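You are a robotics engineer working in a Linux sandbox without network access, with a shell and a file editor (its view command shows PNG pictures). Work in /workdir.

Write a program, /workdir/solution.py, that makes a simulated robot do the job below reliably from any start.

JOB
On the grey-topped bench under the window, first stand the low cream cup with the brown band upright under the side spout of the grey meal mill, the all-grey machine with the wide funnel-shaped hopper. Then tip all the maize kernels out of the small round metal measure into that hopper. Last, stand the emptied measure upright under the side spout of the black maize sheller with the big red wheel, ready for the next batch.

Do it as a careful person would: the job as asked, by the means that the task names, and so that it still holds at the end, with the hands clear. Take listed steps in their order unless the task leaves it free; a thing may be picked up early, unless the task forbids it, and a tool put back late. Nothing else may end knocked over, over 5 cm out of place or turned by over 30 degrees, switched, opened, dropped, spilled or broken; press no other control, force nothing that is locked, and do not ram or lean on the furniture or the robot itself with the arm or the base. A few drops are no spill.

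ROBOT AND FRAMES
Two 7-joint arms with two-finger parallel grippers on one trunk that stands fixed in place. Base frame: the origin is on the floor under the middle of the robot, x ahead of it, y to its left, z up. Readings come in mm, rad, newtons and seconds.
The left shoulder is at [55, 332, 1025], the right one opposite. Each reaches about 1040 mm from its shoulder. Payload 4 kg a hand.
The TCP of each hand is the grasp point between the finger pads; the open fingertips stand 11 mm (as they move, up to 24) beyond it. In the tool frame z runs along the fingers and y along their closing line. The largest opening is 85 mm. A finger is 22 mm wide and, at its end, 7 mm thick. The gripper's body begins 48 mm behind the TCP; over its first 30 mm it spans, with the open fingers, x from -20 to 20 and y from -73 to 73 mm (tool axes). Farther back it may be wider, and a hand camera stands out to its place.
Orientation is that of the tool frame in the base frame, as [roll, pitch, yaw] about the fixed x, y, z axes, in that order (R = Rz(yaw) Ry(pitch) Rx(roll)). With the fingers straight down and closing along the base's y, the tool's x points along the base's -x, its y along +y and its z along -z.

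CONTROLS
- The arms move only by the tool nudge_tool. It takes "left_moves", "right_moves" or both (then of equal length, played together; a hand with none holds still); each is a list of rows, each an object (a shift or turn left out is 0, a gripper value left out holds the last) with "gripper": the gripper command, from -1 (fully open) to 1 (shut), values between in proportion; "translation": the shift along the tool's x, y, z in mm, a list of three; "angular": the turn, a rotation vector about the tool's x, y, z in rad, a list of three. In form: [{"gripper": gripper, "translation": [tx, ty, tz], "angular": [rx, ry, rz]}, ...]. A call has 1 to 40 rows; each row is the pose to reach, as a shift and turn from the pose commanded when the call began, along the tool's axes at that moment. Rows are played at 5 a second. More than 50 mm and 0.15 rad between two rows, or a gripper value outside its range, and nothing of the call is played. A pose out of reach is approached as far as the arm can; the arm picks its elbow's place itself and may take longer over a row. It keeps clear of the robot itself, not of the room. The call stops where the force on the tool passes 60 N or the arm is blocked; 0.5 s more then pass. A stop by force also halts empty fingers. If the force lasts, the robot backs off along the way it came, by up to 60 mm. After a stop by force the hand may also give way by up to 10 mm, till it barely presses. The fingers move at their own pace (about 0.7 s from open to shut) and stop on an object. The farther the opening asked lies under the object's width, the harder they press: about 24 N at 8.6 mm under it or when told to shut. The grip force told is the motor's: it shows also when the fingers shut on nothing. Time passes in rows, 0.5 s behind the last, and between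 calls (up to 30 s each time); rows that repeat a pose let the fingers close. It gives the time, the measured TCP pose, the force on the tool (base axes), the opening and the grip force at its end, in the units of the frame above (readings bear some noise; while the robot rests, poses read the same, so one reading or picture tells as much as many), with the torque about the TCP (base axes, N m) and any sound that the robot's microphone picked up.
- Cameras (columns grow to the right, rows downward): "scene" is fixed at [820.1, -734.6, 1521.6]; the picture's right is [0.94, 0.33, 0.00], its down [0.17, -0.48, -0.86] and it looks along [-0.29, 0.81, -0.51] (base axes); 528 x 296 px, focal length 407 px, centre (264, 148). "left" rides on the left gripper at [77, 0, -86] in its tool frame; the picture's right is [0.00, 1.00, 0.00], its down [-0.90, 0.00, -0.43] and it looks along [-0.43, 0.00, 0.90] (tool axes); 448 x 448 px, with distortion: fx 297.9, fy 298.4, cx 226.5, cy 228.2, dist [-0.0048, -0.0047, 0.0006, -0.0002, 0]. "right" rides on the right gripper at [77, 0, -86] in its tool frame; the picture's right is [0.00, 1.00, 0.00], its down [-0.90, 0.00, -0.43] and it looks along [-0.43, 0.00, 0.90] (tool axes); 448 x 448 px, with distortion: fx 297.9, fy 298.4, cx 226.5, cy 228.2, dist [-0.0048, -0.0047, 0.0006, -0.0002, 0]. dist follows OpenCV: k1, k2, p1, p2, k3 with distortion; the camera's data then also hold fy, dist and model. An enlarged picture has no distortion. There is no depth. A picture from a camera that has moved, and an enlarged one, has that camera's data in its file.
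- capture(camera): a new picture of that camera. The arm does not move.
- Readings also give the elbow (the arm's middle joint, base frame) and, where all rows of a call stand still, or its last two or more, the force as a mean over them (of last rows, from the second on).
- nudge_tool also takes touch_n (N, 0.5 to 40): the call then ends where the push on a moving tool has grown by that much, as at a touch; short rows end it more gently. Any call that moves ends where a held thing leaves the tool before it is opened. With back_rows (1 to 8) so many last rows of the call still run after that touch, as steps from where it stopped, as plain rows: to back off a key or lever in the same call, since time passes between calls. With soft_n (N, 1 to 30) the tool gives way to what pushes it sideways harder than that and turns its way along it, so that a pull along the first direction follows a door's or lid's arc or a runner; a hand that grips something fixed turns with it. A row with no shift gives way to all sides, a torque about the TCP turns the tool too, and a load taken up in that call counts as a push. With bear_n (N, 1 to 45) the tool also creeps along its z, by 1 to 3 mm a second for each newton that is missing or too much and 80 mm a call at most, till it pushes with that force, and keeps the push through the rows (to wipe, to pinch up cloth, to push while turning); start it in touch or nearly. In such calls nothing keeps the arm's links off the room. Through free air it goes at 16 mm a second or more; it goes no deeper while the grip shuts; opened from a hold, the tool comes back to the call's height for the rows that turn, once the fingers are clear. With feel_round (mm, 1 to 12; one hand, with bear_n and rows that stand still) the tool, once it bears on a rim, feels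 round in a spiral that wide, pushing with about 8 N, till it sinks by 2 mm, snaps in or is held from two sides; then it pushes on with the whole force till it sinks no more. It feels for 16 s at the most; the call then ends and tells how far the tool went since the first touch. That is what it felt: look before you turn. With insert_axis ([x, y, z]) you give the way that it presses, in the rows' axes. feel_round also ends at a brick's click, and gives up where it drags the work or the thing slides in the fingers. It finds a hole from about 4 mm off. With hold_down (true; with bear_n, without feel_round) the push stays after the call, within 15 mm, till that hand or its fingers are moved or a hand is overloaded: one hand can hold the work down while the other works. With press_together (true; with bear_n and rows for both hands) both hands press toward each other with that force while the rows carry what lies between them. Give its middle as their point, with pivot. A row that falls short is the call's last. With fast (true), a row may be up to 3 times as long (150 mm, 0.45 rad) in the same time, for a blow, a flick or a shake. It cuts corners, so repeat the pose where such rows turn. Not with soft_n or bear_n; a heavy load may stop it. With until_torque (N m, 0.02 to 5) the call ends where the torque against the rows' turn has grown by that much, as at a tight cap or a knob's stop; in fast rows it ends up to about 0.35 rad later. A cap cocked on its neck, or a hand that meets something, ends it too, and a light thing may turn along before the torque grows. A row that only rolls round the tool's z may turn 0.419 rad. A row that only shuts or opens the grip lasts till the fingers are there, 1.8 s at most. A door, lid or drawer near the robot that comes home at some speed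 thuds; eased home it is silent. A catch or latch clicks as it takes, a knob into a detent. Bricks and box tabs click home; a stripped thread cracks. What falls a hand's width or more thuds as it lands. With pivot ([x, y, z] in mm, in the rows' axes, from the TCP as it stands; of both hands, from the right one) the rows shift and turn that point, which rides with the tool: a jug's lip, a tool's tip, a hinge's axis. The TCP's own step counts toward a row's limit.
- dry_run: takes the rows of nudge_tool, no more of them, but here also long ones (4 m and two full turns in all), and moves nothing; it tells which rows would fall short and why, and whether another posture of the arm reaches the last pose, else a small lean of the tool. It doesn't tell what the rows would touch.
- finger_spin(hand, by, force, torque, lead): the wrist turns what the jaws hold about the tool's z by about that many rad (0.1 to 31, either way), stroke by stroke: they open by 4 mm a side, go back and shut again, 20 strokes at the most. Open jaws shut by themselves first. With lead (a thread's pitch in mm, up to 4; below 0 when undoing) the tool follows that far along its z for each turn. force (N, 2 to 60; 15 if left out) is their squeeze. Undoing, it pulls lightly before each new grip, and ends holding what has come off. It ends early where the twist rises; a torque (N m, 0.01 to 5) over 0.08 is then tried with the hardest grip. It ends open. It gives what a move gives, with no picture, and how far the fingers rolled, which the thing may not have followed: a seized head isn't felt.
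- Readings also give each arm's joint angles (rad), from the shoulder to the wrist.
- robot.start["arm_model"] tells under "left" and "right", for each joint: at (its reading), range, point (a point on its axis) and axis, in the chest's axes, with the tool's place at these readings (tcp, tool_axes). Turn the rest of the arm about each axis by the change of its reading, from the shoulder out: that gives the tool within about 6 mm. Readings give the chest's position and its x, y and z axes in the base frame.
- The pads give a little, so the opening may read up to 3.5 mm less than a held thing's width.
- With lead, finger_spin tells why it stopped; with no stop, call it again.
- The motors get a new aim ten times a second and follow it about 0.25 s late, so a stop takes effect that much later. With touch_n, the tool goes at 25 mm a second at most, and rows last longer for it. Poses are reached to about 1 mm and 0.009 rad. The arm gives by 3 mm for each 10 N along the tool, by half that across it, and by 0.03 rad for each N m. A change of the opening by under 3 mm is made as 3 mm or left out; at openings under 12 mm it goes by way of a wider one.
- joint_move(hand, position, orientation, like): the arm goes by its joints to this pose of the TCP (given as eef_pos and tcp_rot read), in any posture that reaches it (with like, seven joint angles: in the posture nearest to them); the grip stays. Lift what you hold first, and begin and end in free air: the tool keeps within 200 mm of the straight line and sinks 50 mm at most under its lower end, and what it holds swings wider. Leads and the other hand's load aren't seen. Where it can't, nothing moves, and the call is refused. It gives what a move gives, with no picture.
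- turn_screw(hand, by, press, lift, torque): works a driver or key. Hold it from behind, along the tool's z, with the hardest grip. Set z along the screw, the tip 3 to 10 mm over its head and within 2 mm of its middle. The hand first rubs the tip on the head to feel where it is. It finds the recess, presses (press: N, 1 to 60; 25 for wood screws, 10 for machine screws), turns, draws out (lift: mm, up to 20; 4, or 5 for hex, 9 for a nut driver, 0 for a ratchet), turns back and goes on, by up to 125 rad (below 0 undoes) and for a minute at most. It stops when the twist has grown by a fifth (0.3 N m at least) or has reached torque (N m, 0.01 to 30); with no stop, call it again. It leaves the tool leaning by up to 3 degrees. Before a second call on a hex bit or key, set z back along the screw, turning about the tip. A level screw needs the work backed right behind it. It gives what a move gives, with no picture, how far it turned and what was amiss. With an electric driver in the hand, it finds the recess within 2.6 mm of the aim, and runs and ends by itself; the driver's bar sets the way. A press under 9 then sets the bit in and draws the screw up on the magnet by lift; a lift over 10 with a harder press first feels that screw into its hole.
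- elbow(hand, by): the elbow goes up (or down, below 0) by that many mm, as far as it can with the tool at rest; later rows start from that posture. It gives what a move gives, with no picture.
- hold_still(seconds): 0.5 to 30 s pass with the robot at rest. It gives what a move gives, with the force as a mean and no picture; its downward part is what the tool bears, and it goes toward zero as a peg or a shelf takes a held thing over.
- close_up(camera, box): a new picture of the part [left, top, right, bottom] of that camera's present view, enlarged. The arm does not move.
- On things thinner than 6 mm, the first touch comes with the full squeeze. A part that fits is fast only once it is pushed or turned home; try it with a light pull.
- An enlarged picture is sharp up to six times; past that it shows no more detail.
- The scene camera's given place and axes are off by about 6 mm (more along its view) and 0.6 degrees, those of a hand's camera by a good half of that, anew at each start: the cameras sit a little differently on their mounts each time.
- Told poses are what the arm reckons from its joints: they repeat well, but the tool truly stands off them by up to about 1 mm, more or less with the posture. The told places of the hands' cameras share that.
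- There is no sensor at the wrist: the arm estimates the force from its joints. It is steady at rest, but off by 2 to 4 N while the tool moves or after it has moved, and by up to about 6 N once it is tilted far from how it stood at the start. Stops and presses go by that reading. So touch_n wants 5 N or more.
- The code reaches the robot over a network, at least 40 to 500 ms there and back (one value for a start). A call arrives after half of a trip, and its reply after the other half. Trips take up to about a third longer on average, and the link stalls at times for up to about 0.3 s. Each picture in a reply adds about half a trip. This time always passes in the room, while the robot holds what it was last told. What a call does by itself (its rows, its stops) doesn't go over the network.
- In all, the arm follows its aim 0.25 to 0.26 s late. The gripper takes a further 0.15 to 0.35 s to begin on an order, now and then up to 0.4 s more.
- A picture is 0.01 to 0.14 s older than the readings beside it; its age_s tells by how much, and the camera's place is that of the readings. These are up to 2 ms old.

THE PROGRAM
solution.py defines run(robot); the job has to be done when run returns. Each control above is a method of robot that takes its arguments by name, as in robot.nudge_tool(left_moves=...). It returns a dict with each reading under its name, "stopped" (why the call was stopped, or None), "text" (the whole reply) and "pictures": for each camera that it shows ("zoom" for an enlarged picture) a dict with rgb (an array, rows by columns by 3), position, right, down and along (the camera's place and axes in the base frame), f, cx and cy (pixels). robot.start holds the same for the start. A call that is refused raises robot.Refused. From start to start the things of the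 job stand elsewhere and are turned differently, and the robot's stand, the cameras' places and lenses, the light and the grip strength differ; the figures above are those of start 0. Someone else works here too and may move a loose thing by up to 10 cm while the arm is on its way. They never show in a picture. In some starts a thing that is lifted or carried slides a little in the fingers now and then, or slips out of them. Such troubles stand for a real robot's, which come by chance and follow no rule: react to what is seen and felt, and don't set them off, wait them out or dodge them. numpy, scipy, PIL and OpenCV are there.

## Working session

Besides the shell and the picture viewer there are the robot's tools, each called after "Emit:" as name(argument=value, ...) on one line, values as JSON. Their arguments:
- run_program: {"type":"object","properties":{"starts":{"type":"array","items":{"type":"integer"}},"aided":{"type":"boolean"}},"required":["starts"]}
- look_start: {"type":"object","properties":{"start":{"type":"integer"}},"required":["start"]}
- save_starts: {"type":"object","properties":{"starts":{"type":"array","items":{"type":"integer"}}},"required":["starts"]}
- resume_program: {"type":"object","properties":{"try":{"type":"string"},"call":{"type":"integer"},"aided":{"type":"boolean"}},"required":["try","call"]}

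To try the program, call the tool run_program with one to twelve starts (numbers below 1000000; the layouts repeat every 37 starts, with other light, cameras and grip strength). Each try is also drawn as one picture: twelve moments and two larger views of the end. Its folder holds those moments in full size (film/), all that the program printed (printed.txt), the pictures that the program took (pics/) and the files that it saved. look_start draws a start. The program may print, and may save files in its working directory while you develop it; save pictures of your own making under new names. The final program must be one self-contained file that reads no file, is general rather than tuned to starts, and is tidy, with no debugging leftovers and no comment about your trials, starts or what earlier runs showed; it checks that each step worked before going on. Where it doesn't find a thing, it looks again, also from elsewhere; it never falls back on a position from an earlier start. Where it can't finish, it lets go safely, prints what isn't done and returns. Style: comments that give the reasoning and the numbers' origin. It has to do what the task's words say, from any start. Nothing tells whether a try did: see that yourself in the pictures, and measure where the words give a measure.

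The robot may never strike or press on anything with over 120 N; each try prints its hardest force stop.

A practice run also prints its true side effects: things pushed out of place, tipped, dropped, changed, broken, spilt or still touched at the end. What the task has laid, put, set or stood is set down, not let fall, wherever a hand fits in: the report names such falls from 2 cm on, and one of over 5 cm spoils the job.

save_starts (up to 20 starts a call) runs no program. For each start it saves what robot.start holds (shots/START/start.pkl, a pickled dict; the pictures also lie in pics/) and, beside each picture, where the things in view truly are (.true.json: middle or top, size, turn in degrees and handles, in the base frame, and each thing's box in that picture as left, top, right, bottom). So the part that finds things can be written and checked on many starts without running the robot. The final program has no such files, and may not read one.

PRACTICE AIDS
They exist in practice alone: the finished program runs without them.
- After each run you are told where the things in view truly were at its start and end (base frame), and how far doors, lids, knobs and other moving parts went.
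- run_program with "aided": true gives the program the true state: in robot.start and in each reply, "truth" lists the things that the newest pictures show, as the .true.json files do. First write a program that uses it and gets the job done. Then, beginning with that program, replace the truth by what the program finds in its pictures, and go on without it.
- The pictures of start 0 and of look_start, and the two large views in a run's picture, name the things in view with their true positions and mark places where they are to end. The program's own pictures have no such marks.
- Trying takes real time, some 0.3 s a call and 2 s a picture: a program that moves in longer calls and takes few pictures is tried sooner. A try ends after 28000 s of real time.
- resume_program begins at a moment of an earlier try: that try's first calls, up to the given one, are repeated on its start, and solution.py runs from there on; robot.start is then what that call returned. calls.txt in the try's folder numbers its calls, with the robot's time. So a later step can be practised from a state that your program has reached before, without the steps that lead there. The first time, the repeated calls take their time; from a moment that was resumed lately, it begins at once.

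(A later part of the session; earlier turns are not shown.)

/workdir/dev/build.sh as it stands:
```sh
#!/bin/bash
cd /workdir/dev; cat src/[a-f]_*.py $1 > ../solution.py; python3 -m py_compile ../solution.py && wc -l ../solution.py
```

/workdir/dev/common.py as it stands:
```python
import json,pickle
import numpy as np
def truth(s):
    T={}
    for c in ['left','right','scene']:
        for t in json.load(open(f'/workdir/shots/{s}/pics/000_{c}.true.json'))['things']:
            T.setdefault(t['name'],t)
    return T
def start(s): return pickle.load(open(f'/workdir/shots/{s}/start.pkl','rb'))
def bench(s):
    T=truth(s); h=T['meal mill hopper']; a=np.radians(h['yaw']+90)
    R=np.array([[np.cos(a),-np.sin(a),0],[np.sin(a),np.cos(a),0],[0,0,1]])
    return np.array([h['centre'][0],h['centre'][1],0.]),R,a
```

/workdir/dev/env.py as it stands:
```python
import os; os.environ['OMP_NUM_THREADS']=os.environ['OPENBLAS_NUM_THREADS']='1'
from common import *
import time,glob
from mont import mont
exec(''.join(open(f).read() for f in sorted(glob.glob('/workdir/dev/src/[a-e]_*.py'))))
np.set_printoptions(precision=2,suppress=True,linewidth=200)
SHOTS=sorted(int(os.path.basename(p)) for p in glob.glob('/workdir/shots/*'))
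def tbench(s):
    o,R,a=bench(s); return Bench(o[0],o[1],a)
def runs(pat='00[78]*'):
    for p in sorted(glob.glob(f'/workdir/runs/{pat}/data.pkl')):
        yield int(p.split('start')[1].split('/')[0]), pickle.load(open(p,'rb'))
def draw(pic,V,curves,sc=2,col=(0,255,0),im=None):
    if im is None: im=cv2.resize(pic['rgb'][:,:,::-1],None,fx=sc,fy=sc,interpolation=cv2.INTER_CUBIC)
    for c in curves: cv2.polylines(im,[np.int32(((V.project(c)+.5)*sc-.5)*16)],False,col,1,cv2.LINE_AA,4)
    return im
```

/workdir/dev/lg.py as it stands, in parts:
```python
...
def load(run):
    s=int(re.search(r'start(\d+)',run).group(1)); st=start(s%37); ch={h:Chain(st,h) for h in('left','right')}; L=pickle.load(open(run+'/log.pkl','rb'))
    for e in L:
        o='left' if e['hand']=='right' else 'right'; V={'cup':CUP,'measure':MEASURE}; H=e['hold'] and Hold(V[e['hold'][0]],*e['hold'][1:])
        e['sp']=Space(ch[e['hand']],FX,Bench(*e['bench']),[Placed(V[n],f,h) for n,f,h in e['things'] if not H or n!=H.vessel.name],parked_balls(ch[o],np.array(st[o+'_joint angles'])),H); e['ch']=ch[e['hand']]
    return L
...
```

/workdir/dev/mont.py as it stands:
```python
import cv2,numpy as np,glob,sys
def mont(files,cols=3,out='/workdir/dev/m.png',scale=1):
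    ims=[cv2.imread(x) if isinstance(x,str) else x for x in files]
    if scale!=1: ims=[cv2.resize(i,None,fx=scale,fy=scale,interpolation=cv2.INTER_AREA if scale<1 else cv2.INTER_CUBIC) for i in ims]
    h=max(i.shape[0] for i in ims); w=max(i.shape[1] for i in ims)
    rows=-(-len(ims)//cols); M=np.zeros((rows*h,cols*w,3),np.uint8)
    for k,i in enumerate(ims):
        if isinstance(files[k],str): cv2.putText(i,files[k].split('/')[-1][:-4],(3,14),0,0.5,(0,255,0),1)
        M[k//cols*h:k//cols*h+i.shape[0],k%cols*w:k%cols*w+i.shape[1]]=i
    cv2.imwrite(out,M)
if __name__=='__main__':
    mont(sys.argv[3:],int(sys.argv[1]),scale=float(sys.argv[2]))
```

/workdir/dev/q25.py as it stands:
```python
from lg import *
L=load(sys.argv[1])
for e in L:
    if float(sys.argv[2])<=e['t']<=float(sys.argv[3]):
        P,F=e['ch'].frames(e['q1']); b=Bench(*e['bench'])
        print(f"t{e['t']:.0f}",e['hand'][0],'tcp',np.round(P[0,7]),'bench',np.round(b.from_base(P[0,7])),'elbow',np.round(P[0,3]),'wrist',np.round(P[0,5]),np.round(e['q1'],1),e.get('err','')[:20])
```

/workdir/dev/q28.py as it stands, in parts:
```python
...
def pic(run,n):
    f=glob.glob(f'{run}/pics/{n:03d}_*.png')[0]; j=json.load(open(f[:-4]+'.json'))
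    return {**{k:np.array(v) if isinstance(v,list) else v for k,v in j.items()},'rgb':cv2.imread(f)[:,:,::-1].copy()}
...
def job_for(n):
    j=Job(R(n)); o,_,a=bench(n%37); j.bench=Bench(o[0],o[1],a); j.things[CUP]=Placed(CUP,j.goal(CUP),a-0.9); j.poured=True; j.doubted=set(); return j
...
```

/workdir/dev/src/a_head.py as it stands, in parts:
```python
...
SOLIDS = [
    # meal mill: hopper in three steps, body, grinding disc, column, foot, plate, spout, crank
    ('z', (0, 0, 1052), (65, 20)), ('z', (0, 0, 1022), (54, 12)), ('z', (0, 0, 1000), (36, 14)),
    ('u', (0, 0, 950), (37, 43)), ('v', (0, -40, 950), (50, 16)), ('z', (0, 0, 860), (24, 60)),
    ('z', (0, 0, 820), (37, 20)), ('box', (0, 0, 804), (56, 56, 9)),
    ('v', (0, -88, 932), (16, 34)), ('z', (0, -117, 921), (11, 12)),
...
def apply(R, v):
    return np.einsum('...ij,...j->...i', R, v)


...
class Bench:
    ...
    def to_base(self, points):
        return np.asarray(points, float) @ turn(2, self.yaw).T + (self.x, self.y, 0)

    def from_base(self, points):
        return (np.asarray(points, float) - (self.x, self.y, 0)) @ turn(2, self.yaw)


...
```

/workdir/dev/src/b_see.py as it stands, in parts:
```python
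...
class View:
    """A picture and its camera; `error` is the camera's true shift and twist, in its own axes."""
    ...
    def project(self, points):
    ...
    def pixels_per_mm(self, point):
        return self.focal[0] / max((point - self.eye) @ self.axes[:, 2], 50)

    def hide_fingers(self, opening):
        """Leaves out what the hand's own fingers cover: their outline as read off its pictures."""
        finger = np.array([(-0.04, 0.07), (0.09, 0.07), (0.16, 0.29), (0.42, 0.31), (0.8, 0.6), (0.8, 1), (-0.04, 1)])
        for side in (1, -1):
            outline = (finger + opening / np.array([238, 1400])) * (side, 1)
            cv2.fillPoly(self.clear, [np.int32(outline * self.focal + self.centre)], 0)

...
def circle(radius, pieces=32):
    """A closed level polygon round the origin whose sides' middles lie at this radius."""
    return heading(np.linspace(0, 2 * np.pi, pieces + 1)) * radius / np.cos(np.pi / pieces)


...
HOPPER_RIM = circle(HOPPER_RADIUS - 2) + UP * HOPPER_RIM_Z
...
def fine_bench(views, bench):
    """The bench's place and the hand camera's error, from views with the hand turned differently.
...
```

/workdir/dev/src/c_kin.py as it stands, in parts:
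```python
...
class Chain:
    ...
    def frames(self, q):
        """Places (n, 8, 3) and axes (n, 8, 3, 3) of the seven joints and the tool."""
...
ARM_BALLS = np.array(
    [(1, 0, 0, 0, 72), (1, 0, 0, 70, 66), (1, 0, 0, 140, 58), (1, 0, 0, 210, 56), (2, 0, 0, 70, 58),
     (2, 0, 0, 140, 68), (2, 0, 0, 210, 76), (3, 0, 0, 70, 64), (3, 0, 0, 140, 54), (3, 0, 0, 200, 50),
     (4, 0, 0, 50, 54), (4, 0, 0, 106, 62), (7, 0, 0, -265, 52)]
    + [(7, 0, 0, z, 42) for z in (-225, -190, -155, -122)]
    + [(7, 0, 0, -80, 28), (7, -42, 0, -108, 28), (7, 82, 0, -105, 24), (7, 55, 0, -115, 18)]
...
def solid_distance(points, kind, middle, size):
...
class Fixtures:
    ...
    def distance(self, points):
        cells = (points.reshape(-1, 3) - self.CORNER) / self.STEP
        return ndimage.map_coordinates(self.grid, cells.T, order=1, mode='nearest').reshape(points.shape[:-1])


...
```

```bash
cd /workdir/dev; cat > q31.py <<'E'
from q28 import *
np.set_printoptions(precision=1,suppress=True,linewidth=200)
j=job_for(468); ch=j.arms['left'].chain; tb=j.bench
V=[View(pic('../runs/030_start468',n)) for n in (10,20)]
for v in V: v.hide_fingers(85)
b,err,fit=fine_bench(V,tb); print('seen bench',b,'true',tb)
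for r in ('032','031'):
    d=pickle.load(open(f'../runs/{r}_start468/r.pkl','rb')); q=np.array(d['left_joint angles'])
    P,F=ch.frames(q); fr=ARM_BALLS[:,0].astype(int); pts=tb.from_base(P[0,fr]+apply(F[0,fr],ARM_BALLS[:,1:4]))
    D=np.array([solid_distance(pts,*s) for s in SOLIDS])-ARM_BALLS[:,4]
    print(r,'tcp err',P[0,7]-d['left_eef_pos'],'elbow err',P[0,3]-d['left_elbow'],'grid gap',(j.fixtures.distance(pts)-ARM_BALLS[:,4]).min())
    for k in np.argsort(D.min(0))[:4]: print('  ball',ARM_BALLS[k],'at',pts[k],'solid',SOLIDS[D[:,k].argmin()],round(D[:,k].min(),1))
z=pic('../runs/031_start468',60); V=View(z); im=cv2.resize(z['rgb'][:,:,::-1],None,fx=2,fy=2,interpolation=cv2.INTER_CUBIC); raw=im.copy()
for p,r in zip(tb.to_base(pts),ARM_BALLS[:,4]):
    c=V.project(p[None])[0]*2; cv2.circle(im,(int(c[0]),int(c[1])),int(2*r*V.pixels_per_mm(p)),(0,255,0),1,cv2.LINE_AA)
cv2.polylines(im,[np.int32(V.project(tb.to_base(HOPPER_RIM))*2)],False,(0,0,255),1)
cv2.imwrite('m.png',np.hstack([raw,im]))
E
python3 q31.py
```

```text
seen bench Bench(x=np.float64(648.240038878563), y=np.float64(-51.59915041640577), yaw=np.float64(-0.003926950700549334)) true Bench(x=np.float64(650.0), y=np.float64(-50.0), yaw=np.float64(0.0))
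032 tcp err [-0.4  0.8 -0.2] elbow err [ 0.2  0.5 -0.5] grid gap 45.800254821777344
  ball [ 4.  0.  0. 50. 54.] at [  42.9  161.6 1056. ] solid ('z', (0, 0, 1052), (65, 20)) 48.2
  ball [  4.   0.   0. 106.  62.] at [  97.9  152.1 1051.5] solid ('z', (0, 0, 1052), (65, 20)) 53.9
  ball [  3.   0.   0. 200.  50.] at [ -13.4  175.4 1065.5] solid ('z', (0, 0, 1052), (65, 20)) 60.9
  ball [  3.   0.   0. 140.  54.] at [ -72.4  185.6 1070.3] solid ('u', (-52, 390, 965), (104, 10)) 72.3
031 tcp err [-0.5 -0.3  1.6] elbow err [-0.4 -0.  -0.1] grid gap -11.818275451660156
  ball [  4.   0.   0. 106.  62.] at [  70.1   86.9 1090.2] solid ('z', (0, 0, 1052), (65, 20)) -11.9
  ball [ 4.  0.  0. 50. 54.] at [  16.2  101.9 1091.8] solid ('z', (0, 0, 1052), (65, 20)) -11.0
  ball [  3.   0.   0. 200.  50.] at [ -38.9  121.4 1098.2] solid ('z', (0, 0, 1052), (65, 20)) 17.8
  ball [   7.    0.    0. -265.   52.] at [ 105.1   93.8 1063.7] solid ('z', (0, 0, 1052), (65, 20)) 23.9
```

View /workdir/dev/m.png

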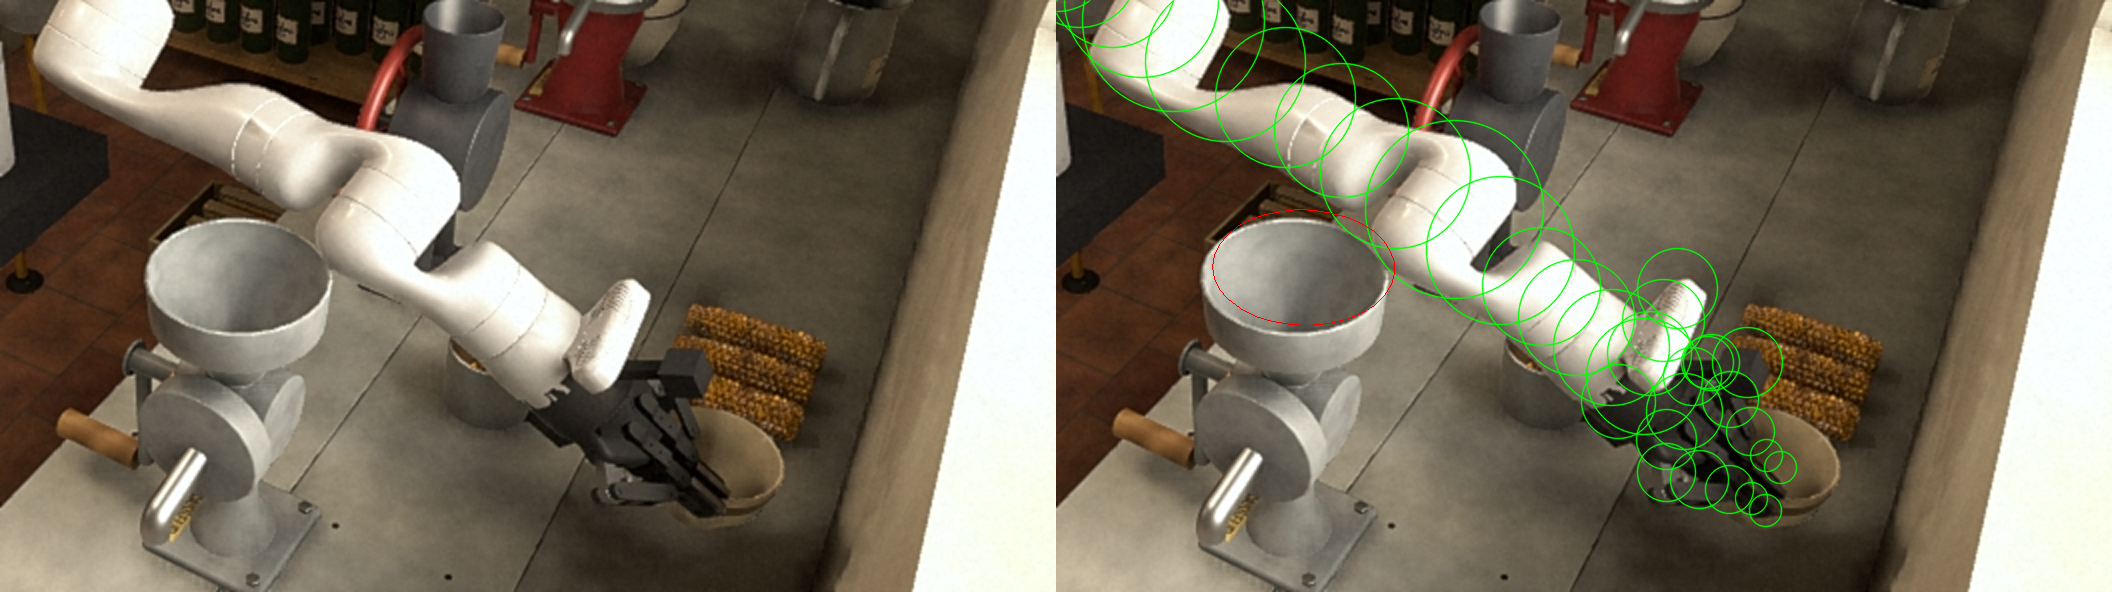

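```bash
cd /workdir/dev; cat > q32.py <<'E'
from env import *
print(np.array(start(0)['arm_model']['left']['range']).T)
n=0;lo=[]
for run in sorted(glob.glob('../runs/0[12]*')):
    try: L=pickle.load(open(run+'/log.pkl','rb'))
    except Exception: continue
    for e in L:
        n+=1
        if e['q'][3]<0.42 or e['q1'][3]<0.38: lo.append((e['q'][3],run[-12:],e['q0'][3],e['q1'][3],np.abs(e['q1']-e['q']).max(),e.get('err','')[:30]))
print(n,len(lo))
for x in sorted(lo)[:40]: print(f'{x[1]} from {x[2]:.3f} asked {x[0]:.3f} got {x[3]:.3f} dev {x[4]:.2f} {x[5]}')
E
python3 q32.py; ./build.sh src/z_debug.py
```

```text
[[-3.05 -2.2  -3.05  0.03 -3.05 -2.04 -3.05]
 [ 3.05  2.2   3.05  2.53  3.05  2.04  3.05]]
1767 ../solution.pyTraceback (most recent call last):
  File "/workdir/dev/q32.py", line 9, in <module>
    if e['q'][3]<0.42 or e['q1'][3]<0.38: lo.append((e['q'][3],run[-12:],e['q0'][3],e['q1'][3],np.abs(e['q1']-e['q']).max(),e.get('err','')[:30]))
       ~^^^^^
TypeError: tuple indices must be integers or slices, not str
```

Emit:
run_program(starts=[468], aided=true)

```text
start 468: the program ran to its end; ended at 1483 s after 720 calls; force stops 0; side effects: feed cup tipped; feed cup was dropped, not set down; cider cup was let fall 14 cm into its place; picture: runs/033_start468/film.png
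truly, at the start (base frame, mm): cider cup middle [963.0, 153.0, 829.0], turned 83.0 degrees; meal mill cup spot top [650.0, -168.0, 800.0], turned -90.0 degrees; maize measure middle [769.0, 202.0, 835.0], turned 8.0 degrees; meal mill hopper middle [650.0, -50.0, 1029.0], turned -90.0 degrees; sheller cup spot top [650.0, 200.0, 800.0], turned -90.0 degrees; sheller crank middle [588.0, 340.0, 945.0], turned to -0.0 degrees (shut 0.0, open 360.0); sausage filler crank middle [528.0, -350.0, 862.0], turned to 0.0 degrees (shut 0.0, open 360.0); meal mill crank middle [545.0, -50.0, 875.0], turned to 0.0 degrees (shut 0.0, open 360.0)
truly, at the end (base frame, mm): cider cup middle [854.0, -43.0, 831.0], turned 33.0 degrees; meal mill cup spot top [650.0, -168.0, 800.0], turned -90.0 degrees; maize measure middle [769.0, 202.0, 835.0], turned 8.0 degrees; meal mill hopper middle [650.0, -50.0, 1029.0], turned -90.0 degrees; sheller cup spot top [650.0, 200.0, 800.0], turned -90.0 degrees; sheller crank middle [588.0, 340.0, 945.0], turned to -0.0 degrees (shut 0.0, open 360.0); sausage filler crank middle [528.0, -350.0, 862.0], turned to 0.0 degrees (shut 0.0, open 360.0); meal mill crank middle [545.0, -50.0, 875.0], turned to 0.0 degrees (shut 0.0, open 360.0)
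truly, parts that move: sheller crank turns from 0 (shut) to 360 (open) degrees: -0 at the start, -0 to -0 on the way, -0 at the end; sausage filler crank turns from 0 (shut) to 360 (open) degrees: 0 at the start, 0 to 0 on the way, 0 at the end; meal mill crank turns from 0 (shut) to 360 (open) degrees: 0 at the start, 0 to 0 on the way, 0 at the end; separator milk cock turns from 0 (shut) to 30 (open) degrees: -0 at the start, -0 to -0 on the way, -0 at the end; separator crank turns from 0 (shut) to 360 (open) degrees: 0 at the start, 0 to 0 on the way, 0 at the end
Setback: the cup is no longer where it stood.
Setback: the cup has slipped out of the fingers.
Setback: the cup is not to be seen on the bench.
Setback: the cup is not to be seen on the bench.
Setback: the cup is not to be seen on the bench.
Setback: the cup is no longer where it stood.
Setback: the cup is not to be seen on the bench.
Setback: the cup is no longer where it stood.
Setback: the cup is no longer where it stood.
Setback: the cup is no longer where it stood.
Setback: the cup is not to be seen on the bench.
Setback: the cup is no longer where it stood.
Setback: the cup is no longer where it stood.
Setback: the cup is not to be seen on the bench.
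Setback: the cup is no longer where it stood.
Not done: stand the cup under the spout of the mill; tip the kernels into the hopper; stand the measure under the spout of the sheller.
```

```bash
cd /workdir/dev; ./build.sh; cat ../runs/033_start468/dbg.txt; python3 lg.py ../runs/033_start468
```

```text
1719 ../solution.py
  32 survey left c[310,188]84 m[120,249]
  32 choose cup left lean 36 to [170, 60] val 49 5s
  54 SETBACK the cup is no longer where it stood
  59 search c[354,230]81 m[120,252]
  59 choose cup left lean 49 to [170, 60] val 46 7s
  98 placed c[170,60]36 m[120,252]
  98 choose cup right lean 57 to [0, -118] val 43 8s
 142 survey right c[170,58]36 m[121,250]
 181     w 9.2 > 0.0 z 229
 181 SETBACK the cup has slipped out of the fingers
 290 SETBACK the cup is not to be seen on the bench
 410 SETBACK the cup is not to be seen on the bench
 532 SETBACK the cup is not to be seen on the bench
 589 search c[192,21]38
 595 search c[192,21]38 m[122,250]
 595 choose cup right lean 57 to [0, -118] val 40 13s
 642 SETBACK the cup is no longer where it stood
 762 SETBACK the cup is not to be seen on the bench
 771 search c[193,19]38 m[120,249]
 771 choose cup right lean 57 to [0, -118] val 41 14s
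 814 SETBACK the cup is no longer where it stood
 904 search c[190,13]38 m[119,250]
 904 choose cup right lean 57 to [0, -118] val 47 6s
 923 SETBACK the cup is no longer where it stood
 986 search c[186,20]38 m[119,250]
 986 choose cup right lean 57 to [0, -118] val 46 12s
1016 SETBACK the cup is no longer where it stood
1135 SETBACK the cup is not to be seen on the bench
1155 search c[190,22]44 m[120,251]
1155 choose cup right lean 57 to [0, -118] val 40 16s
1203 SETBACK the cup is no longer where it stood
1259 search c[200,18]44 m[120,250]
1259 choose cup right lean 57 to [0, -118] val 41 15s
1292 SETBACK the cup is no longer where it stood
1404 SETBACK the cup is not to be seen on the bench
1422 search c[188,13]44 m[120,250]
1422 choose cup right lean 57 to [0, -118] val 40 17s
1470 SETBACK the cup is no longer where it stood
033_start468 t167 r cup dur 14.2/2.1 dev 0.07 gap 32/26/26 slack 0.75 stopped (right hand): the held thing left the tool
```

```bash
cd /workdir/dev; sed -i 's/    for e in L:/    for e in [x for x in L if isinstance(x,dict) and "q1" in x]:/' q32.py; python3 q32.py; python3 q25.py ../runs/033_start468 60 190; F=($(ls ../runs/033_start468/pics/*right.png)); echo ${F[@]:0:12} | sed 's#../runs/033_start468/pics/##g'; python3 mont.py 4 1 ${F[@]:3:8}
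```

```text
[[-3.05 -2.2  -3.05  0.03 -3.05 -2.04 -3.05]
 [ 3.05  2.2   3.05  2.53  3.05  2.04  3.05]]
5770 33
s/023_start0 from 0.038 asked 0.142 got 0.091 dev 0.05 
025_start393 from 0.274 asked 0.192 got 0.169 dev 0.04 
025_start393 from 0.169 asked 0.192 got 0.202 dev 0.04 
s/023_start6 from 0.333 asked 0.228 got 0.246 dev 0.11 
025_start393 from 0.202 asked 0.229 got 0.243 dev 0.01 
s/023_start6 from 0.311 asked 0.247 got 0.216 dev 0.12 
s/023_start0 from 0.297 asked 0.250 got 0.246 dev 0.08 
019_start241 from 0.546 asked 0.272 got 0.264 dev 0.15 
025_start374 from 0.440 asked 0.280 got 0.281 dev 0.01 
019_start240 from 0.501 asked 0.287 got 0.278 dev 0.08 
s/022_start1 from 0.565 asked 0.291 got 0.264 dev 0.10 
s/023_start6 from 0.195 asked 0.297 got 0.297 dev 0.05 
s/023_start0 from 0.347 asked 0.298 got 0.297 dev 0.04 
s/022_start6 from 0.702 asked 0.311 got 0.321 dev 0.04 
s/023_start6 from 0.702 asked 0.311 got 0.323 dev 0.02 
s/023_start6 from 0.386 asked 0.317 got 0.311 dev 0.06 
s/023_start6 from 0.368 asked 0.320 got 0.333 dev 0.10 
s/023_start0 from 0.091 asked 0.323 got 0.316 dev 0.06 
025_start386 from 0.412 asked 0.325 got 0.332 dev 0.11 
025_start393 from 0.243 asked 0.329 got 0.337 dev 0.04 
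s/023_start0 from 0.391 asked 0.342 got 0.347 dev 0.01 
s/023_start6 from 0.297 asked 0.347 got 0.340 dev 0.05 
s/023_start9 from 0.356 asked 0.364 got 0.374 dev 0.03 
019_start237 from 0.545 asked 0.371 got 0.372 dev 0.10 
s/023_start9 from 0.417 asked 0.372 got 0.356 dev 0.02 
s/023_start6 from 0.435 asked 0.378 got 0.368 dev 0.06 
019_start238 from 0.410 asked 0.387 got 0.394 dev 0.09 
s/023_start0 from 0.435 asked 0.389 got 0.391 dev 0.04 
s/023_start6 from 0.340 asked 0.392 got 0.372 dev 0.04 
s/023_start6 from 0.513 asked 0.393 got 0.386 dev 0.01 
025_start386 from 0.496 asked 0.410 got 0.412 dev 0.05 
019_start238 from 0.440 asked 0.414 got 0.410 dev 0.04 
s/023_start9 from 0.456 asked 0.414 got 0.417 dev 0.05 
t68 l tcp [ 829.  221. 1123.] bench [ 180.  273. 1123.] elbow [ 363.  285. 1313.] wrist [ 670.  313. 1372.] [ 0.2  0.8  0.5  0.6 -0.7  1.3  0.9] 
t70 l tcp [ 867.  203. 1076.] bench [ 218.  255. 1076.] elbow [ 380.  273. 1292.] wrist [ 693.  287. 1317.] [ 0.2  0.9  0.4  0.7 -0.7  1.1  0.9] 
t71 l tcp [ 898.  187. 1029.] bench [ 249.  239. 1029.] elbow [ 395.  256. 1268.] wrist [ 709.  261. 1263.] [ 0.2  0.9  0.4  0.7 -0.7  0.9  0.8] 
t73 l tcp [922. 171. 982.] bench [273. 224. 982.] elbow [ 407.  242. 1246.] wrist [ 719.  236. 1206.] [ 0.3  1.   0.4  0.7 -0.7  0.7  0.7] 
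t74 l tcp [939. 158. 940.] bench [290. 210. 940.] elbow [ 417.  229. 1223.] wrist [ 723.  212. 1155.] [ 0.3  1.1  0.4  0.8 -0.6  0.6  0.6] 
t76 l tcp [951. 143. 899.] bench [301. 196. 899.] elbow [ 425.  212. 1198.] wrist [ 724.  191. 1104.] [ 0.3  1.1  0.4  0.8 -0.6  0.4  0.6] 
t84 l tcp [933. 110. 902.] bench [284. 162. 902.] elbow [ 436.  276. 1206.] wrist [ 729.  221. 1107.] [ 0.2  1.1 -0.   0.8 -0.5  0.5  0.9] 
t88 l tcp [857.  47. 899.] bench [208.  99. 899.] elbow [ 424.  310. 1234.] wrist [ 693.  212. 1104.] [ 0.1  1.1 -0.3  1.  -0.5  0.5  1.3] 
t90 l tcp [774.  -4. 879.] bench [125.  48. 879.] elbow [ 417.  332. 1247.] wrist [ 645.  189. 1084.] [ 0.   1.  -0.5  1.2 -0.5  0.4  1.5] 
t98 l tcp [ 675.   82. 1036.] bench [  26.  133. 1036.] elbow [ 292.  350. 1375.] wrist [ 573.  250. 1275.] [-0.1  0.6 -0.4  1.3 -0.4  0.8  1.5] 
t109 l tcp [ 538.   72. 1088.] bench [-111.  123. 1088.] elbow [ 170.  281. 1428.] wrist [ 451.  151. 1374.] [ 0.5  0.3  0.1  1.5 -0.2  1.   1.8] 
t111 l tcp [ 404.  176. 1193.] bench [-245.  226. 1193.] elbow [  44.  377. 1443.] wrist [ 304.  205. 1485.] [ 1.1 -0.1  0.6  1.5  0.2  1.4  2.1] 
t114 l tcp [ 374.  259. 1192.] bench [-276.  309. 1192.] elbow [  52.  460. 1425.] wrist [ 301.  281. 1492.] [ 1.5 -0.3  0.8  1.6  0.3  1.5  2.3] 
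t116 l tcp [ 371.  326. 1141.] bench [-279.  376. 1141.] elbow [ 127.  534. 1387.] wrist [ 360.  332. 1450.] [ 1.8 -0.5  1.1  1.6  0.5  1.7  2.4] 
t118 l tcp [ 373.  336. 1129.] bench [-277.  386. 1129.] elbow [ 144.  542. 1379.] wrist [ 374.  336. 1439.] [ 1.9 -0.6  1.2  1.6  0.5  1.8  2.4] 
t121 r tcp [ 533. -219. 1258.] bench [-115. -168. 1258.] elbow [ 248. -497. 1362.] wrist [ 518. -413. 1499.] [ 2.4 -0.7  1.7  0.9  0.1  1.7  2. ] 
t124 r tcp [ 609. -171. 1323.] bench [ -39. -120. 1323.] elbow [ 304. -447. 1347.] wrist [ 571. -414. 1510.] [ 2.6 -0.7  2.   0.6 -0.1  1.7  1.7] 
t130 r tcp [ 503. -162. 1455.] bench [-145. -111. 1455.] elbow [ 167. -418. 1422.] wrist [ 387. -380. 1643.] [ 2.4 -0.3  1.8  0.6 -0.2  1.7  1. ] 
t132 r tcp [ 422.  -67. 1476.] bench [-226.  -17. 1476.] elbow [  67. -318. 1446.] wrist [ 257. -231. 1680.] [ 2.   0.   1.6  0.7 -0.3  1.6  0.3] 
t135 r tcp [ 426.   44. 1378.] bench [-223.   95. 1378.] elbow [  42. -180. 1418.] wrist [ 243.  -37. 1613.] [ 1.8  0.4  1.5  0.8 -0.3  1.6 -0.3] 
t138 r tcp [ 448.   71. 1317.] bench [-201.  122. 1317.] elbow [  51. -133. 1397.] wrist [ 267.   23. 1564.] [ 1.7  0.5  1.4  0.8 -0.4  1.5 -0.6] 
t144 r tcp [ 590.   88. 1261.] bench [ -59.  138. 1261.] elbow [ 182. -121. 1369.] wrist [ 436.   -4. 1513.] [ 1.1  0.6  1.1  0.7 -0.7  1.4  0.1] 
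t148 r tcp [ 639.  107. 1214.] bench [ -10.  157. 1214.] elbow [ 222. -123. 1353.] wrist [ 497.  -15. 1461.] [ 0.9  0.7  0.9  0.7 -0.8  1.3  0.4] 
t150 r tcp [ 690.  113. 1169.] bench [  41.  162. 1169.] elbow [ 261. -123. 1331.] wrist [ 554.  -37. 1404.] [ 0.8  0.7  0.9  0.7 -0.9  1.2  0.8] 
t152 r tcp [ 744.  103. 1127.] bench [  95.  153. 1127.] elbow [ 302. -140. 1311.] wrist [ 607.  -71. 1343.] [ 0.7  0.8  0.7  0.8 -1.1  1.1  1.1] 
t154 r tcp [ 802.   73. 1085.] bench [ 153.  123. 1085.] elbow [ 342. -158. 1285.] wrist [ 653. -117. 1279.] [ 0.6  0.9  0.7  0.8 -1.2  1.   1.5] 
t156 r tcp [ 828.   47. 1053.] bench [ 179.   97. 1053.] elbow [ 368. -169. 1262.] wrist [ 681. -150. 1241.] [ 0.5  1.   0.7  0.8 -1.4  1.   1.5] 
t157 r tcp [ 854.   15. 1021.] bench [ 205.   65. 1021.] elbow [ 392. -196. 1245.] wrist [ 703. -187. 1200.] [ 0.4  1.   0.6  0.8 -1.4  1.   1.6] 
t158 r tcp [832. -57. 900.] bench [183.  -8. 900.] elbow [ 430. -252. 1209.] wrist [ 710. -285. 1070.] [ 0.2  1.1  0.4  1.  -1.5  1.   1.6] 
t167 r tcp [ 820.  -91. 1091.] bench [ 171.  -41. 1091.] elbow [ 384. -277. 1287.] wrist [ 694. -320. 1256.] [ 0.2  0.9  0.5  0.8 -1.4  1.2  1.3] stopped (right hand)
t184 r tcp [ 750. -226. 1041.] bench [ 101. -176. 1041.] elbow [ 355. -316. 1324.] wrist [ 634. -432. 1241.] [ 0.1  0.8  0.5  1.2 -1.3  1.3  0.8] 
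000_right.png 081_right.png 090_right.png 102_right.png 108_right.png 115_right.png 122_right.png 132_right.png 136_right.png 141_right.png 147_right.png 155_right.png
```

View /workdir/dev/m.png

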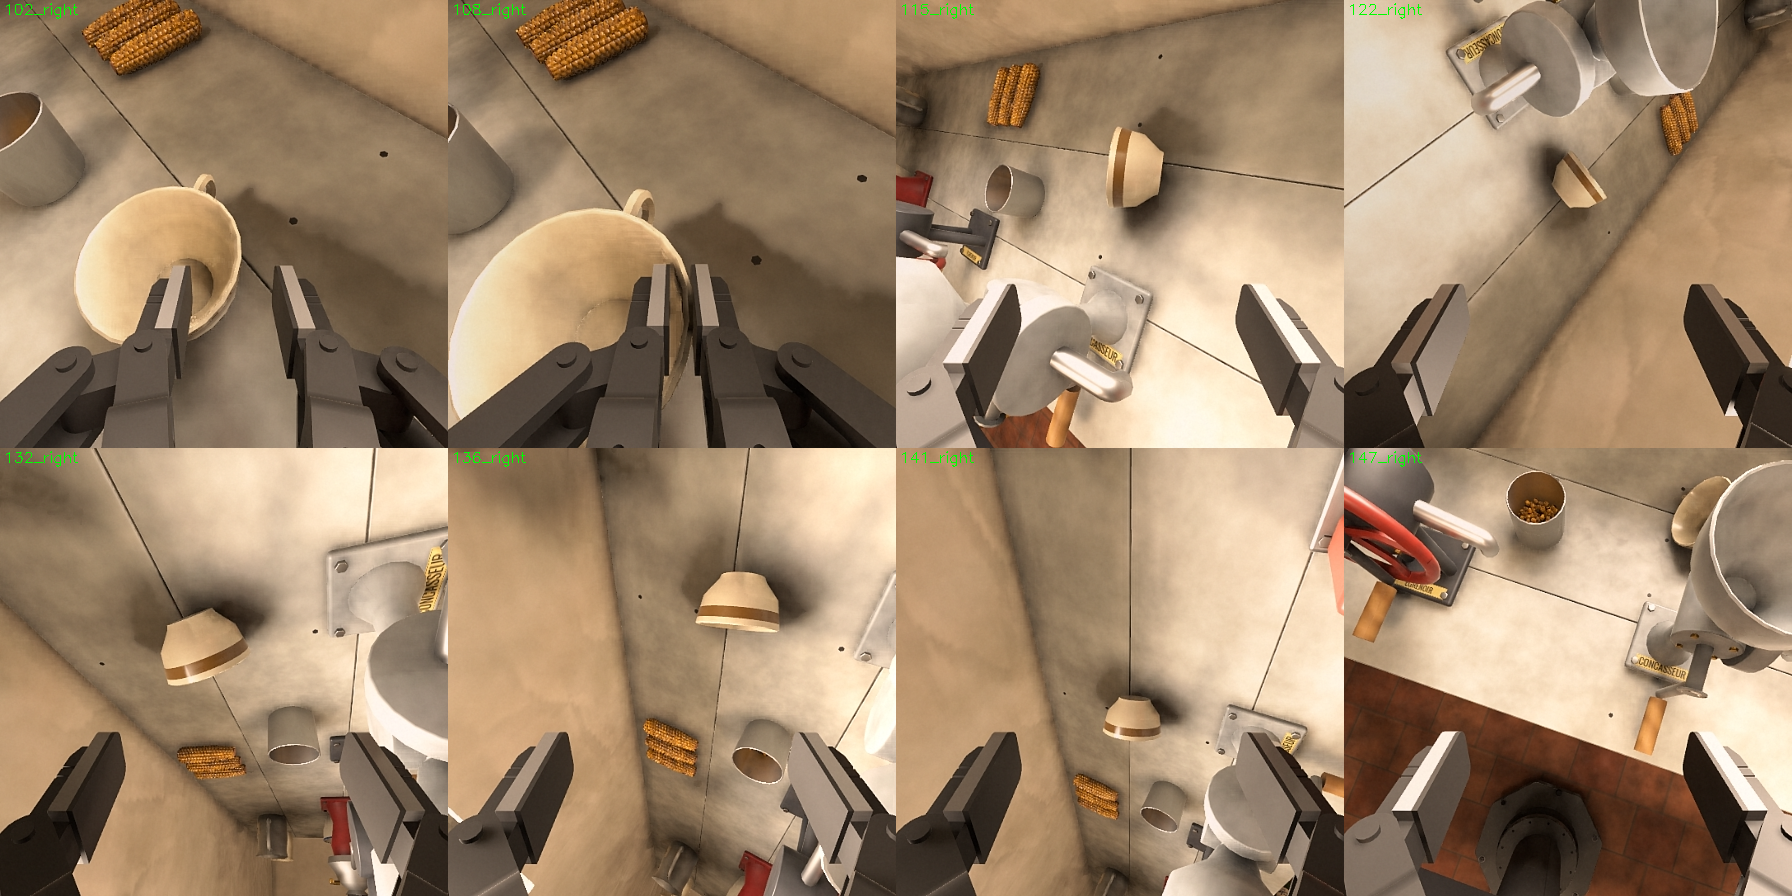

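```bash
cd /workdir/dev; md5sum ../solution.py; wc -l src/*.py; ls ../runs | tail -20
```

```text
0d605ea2db70b7b13991085a0756139b  ../solution.py
   142 src/a_head.py
   325 src/b_see.py
   283 src/c_kin.py
   313 src/d_plan.py
    27 src/e_look.py
   629 src/f_job.py
    97 src/x_aided.py
    21 src/x_room.py
    23 src/x_survey.py
    29 src/y_lay.py
     6 src/y_res.py
    48 src/z_debug.py
  1943 total
028_start433
028_start434
028_start436
028_start437
029_start424
030_start446
030_start449
030_start451
030_start452
030_start454
030_start457
030_start464
030_start467
030_start468
030_start475
030_start477
030_start478
031_start468
032_start468
033_start468
```

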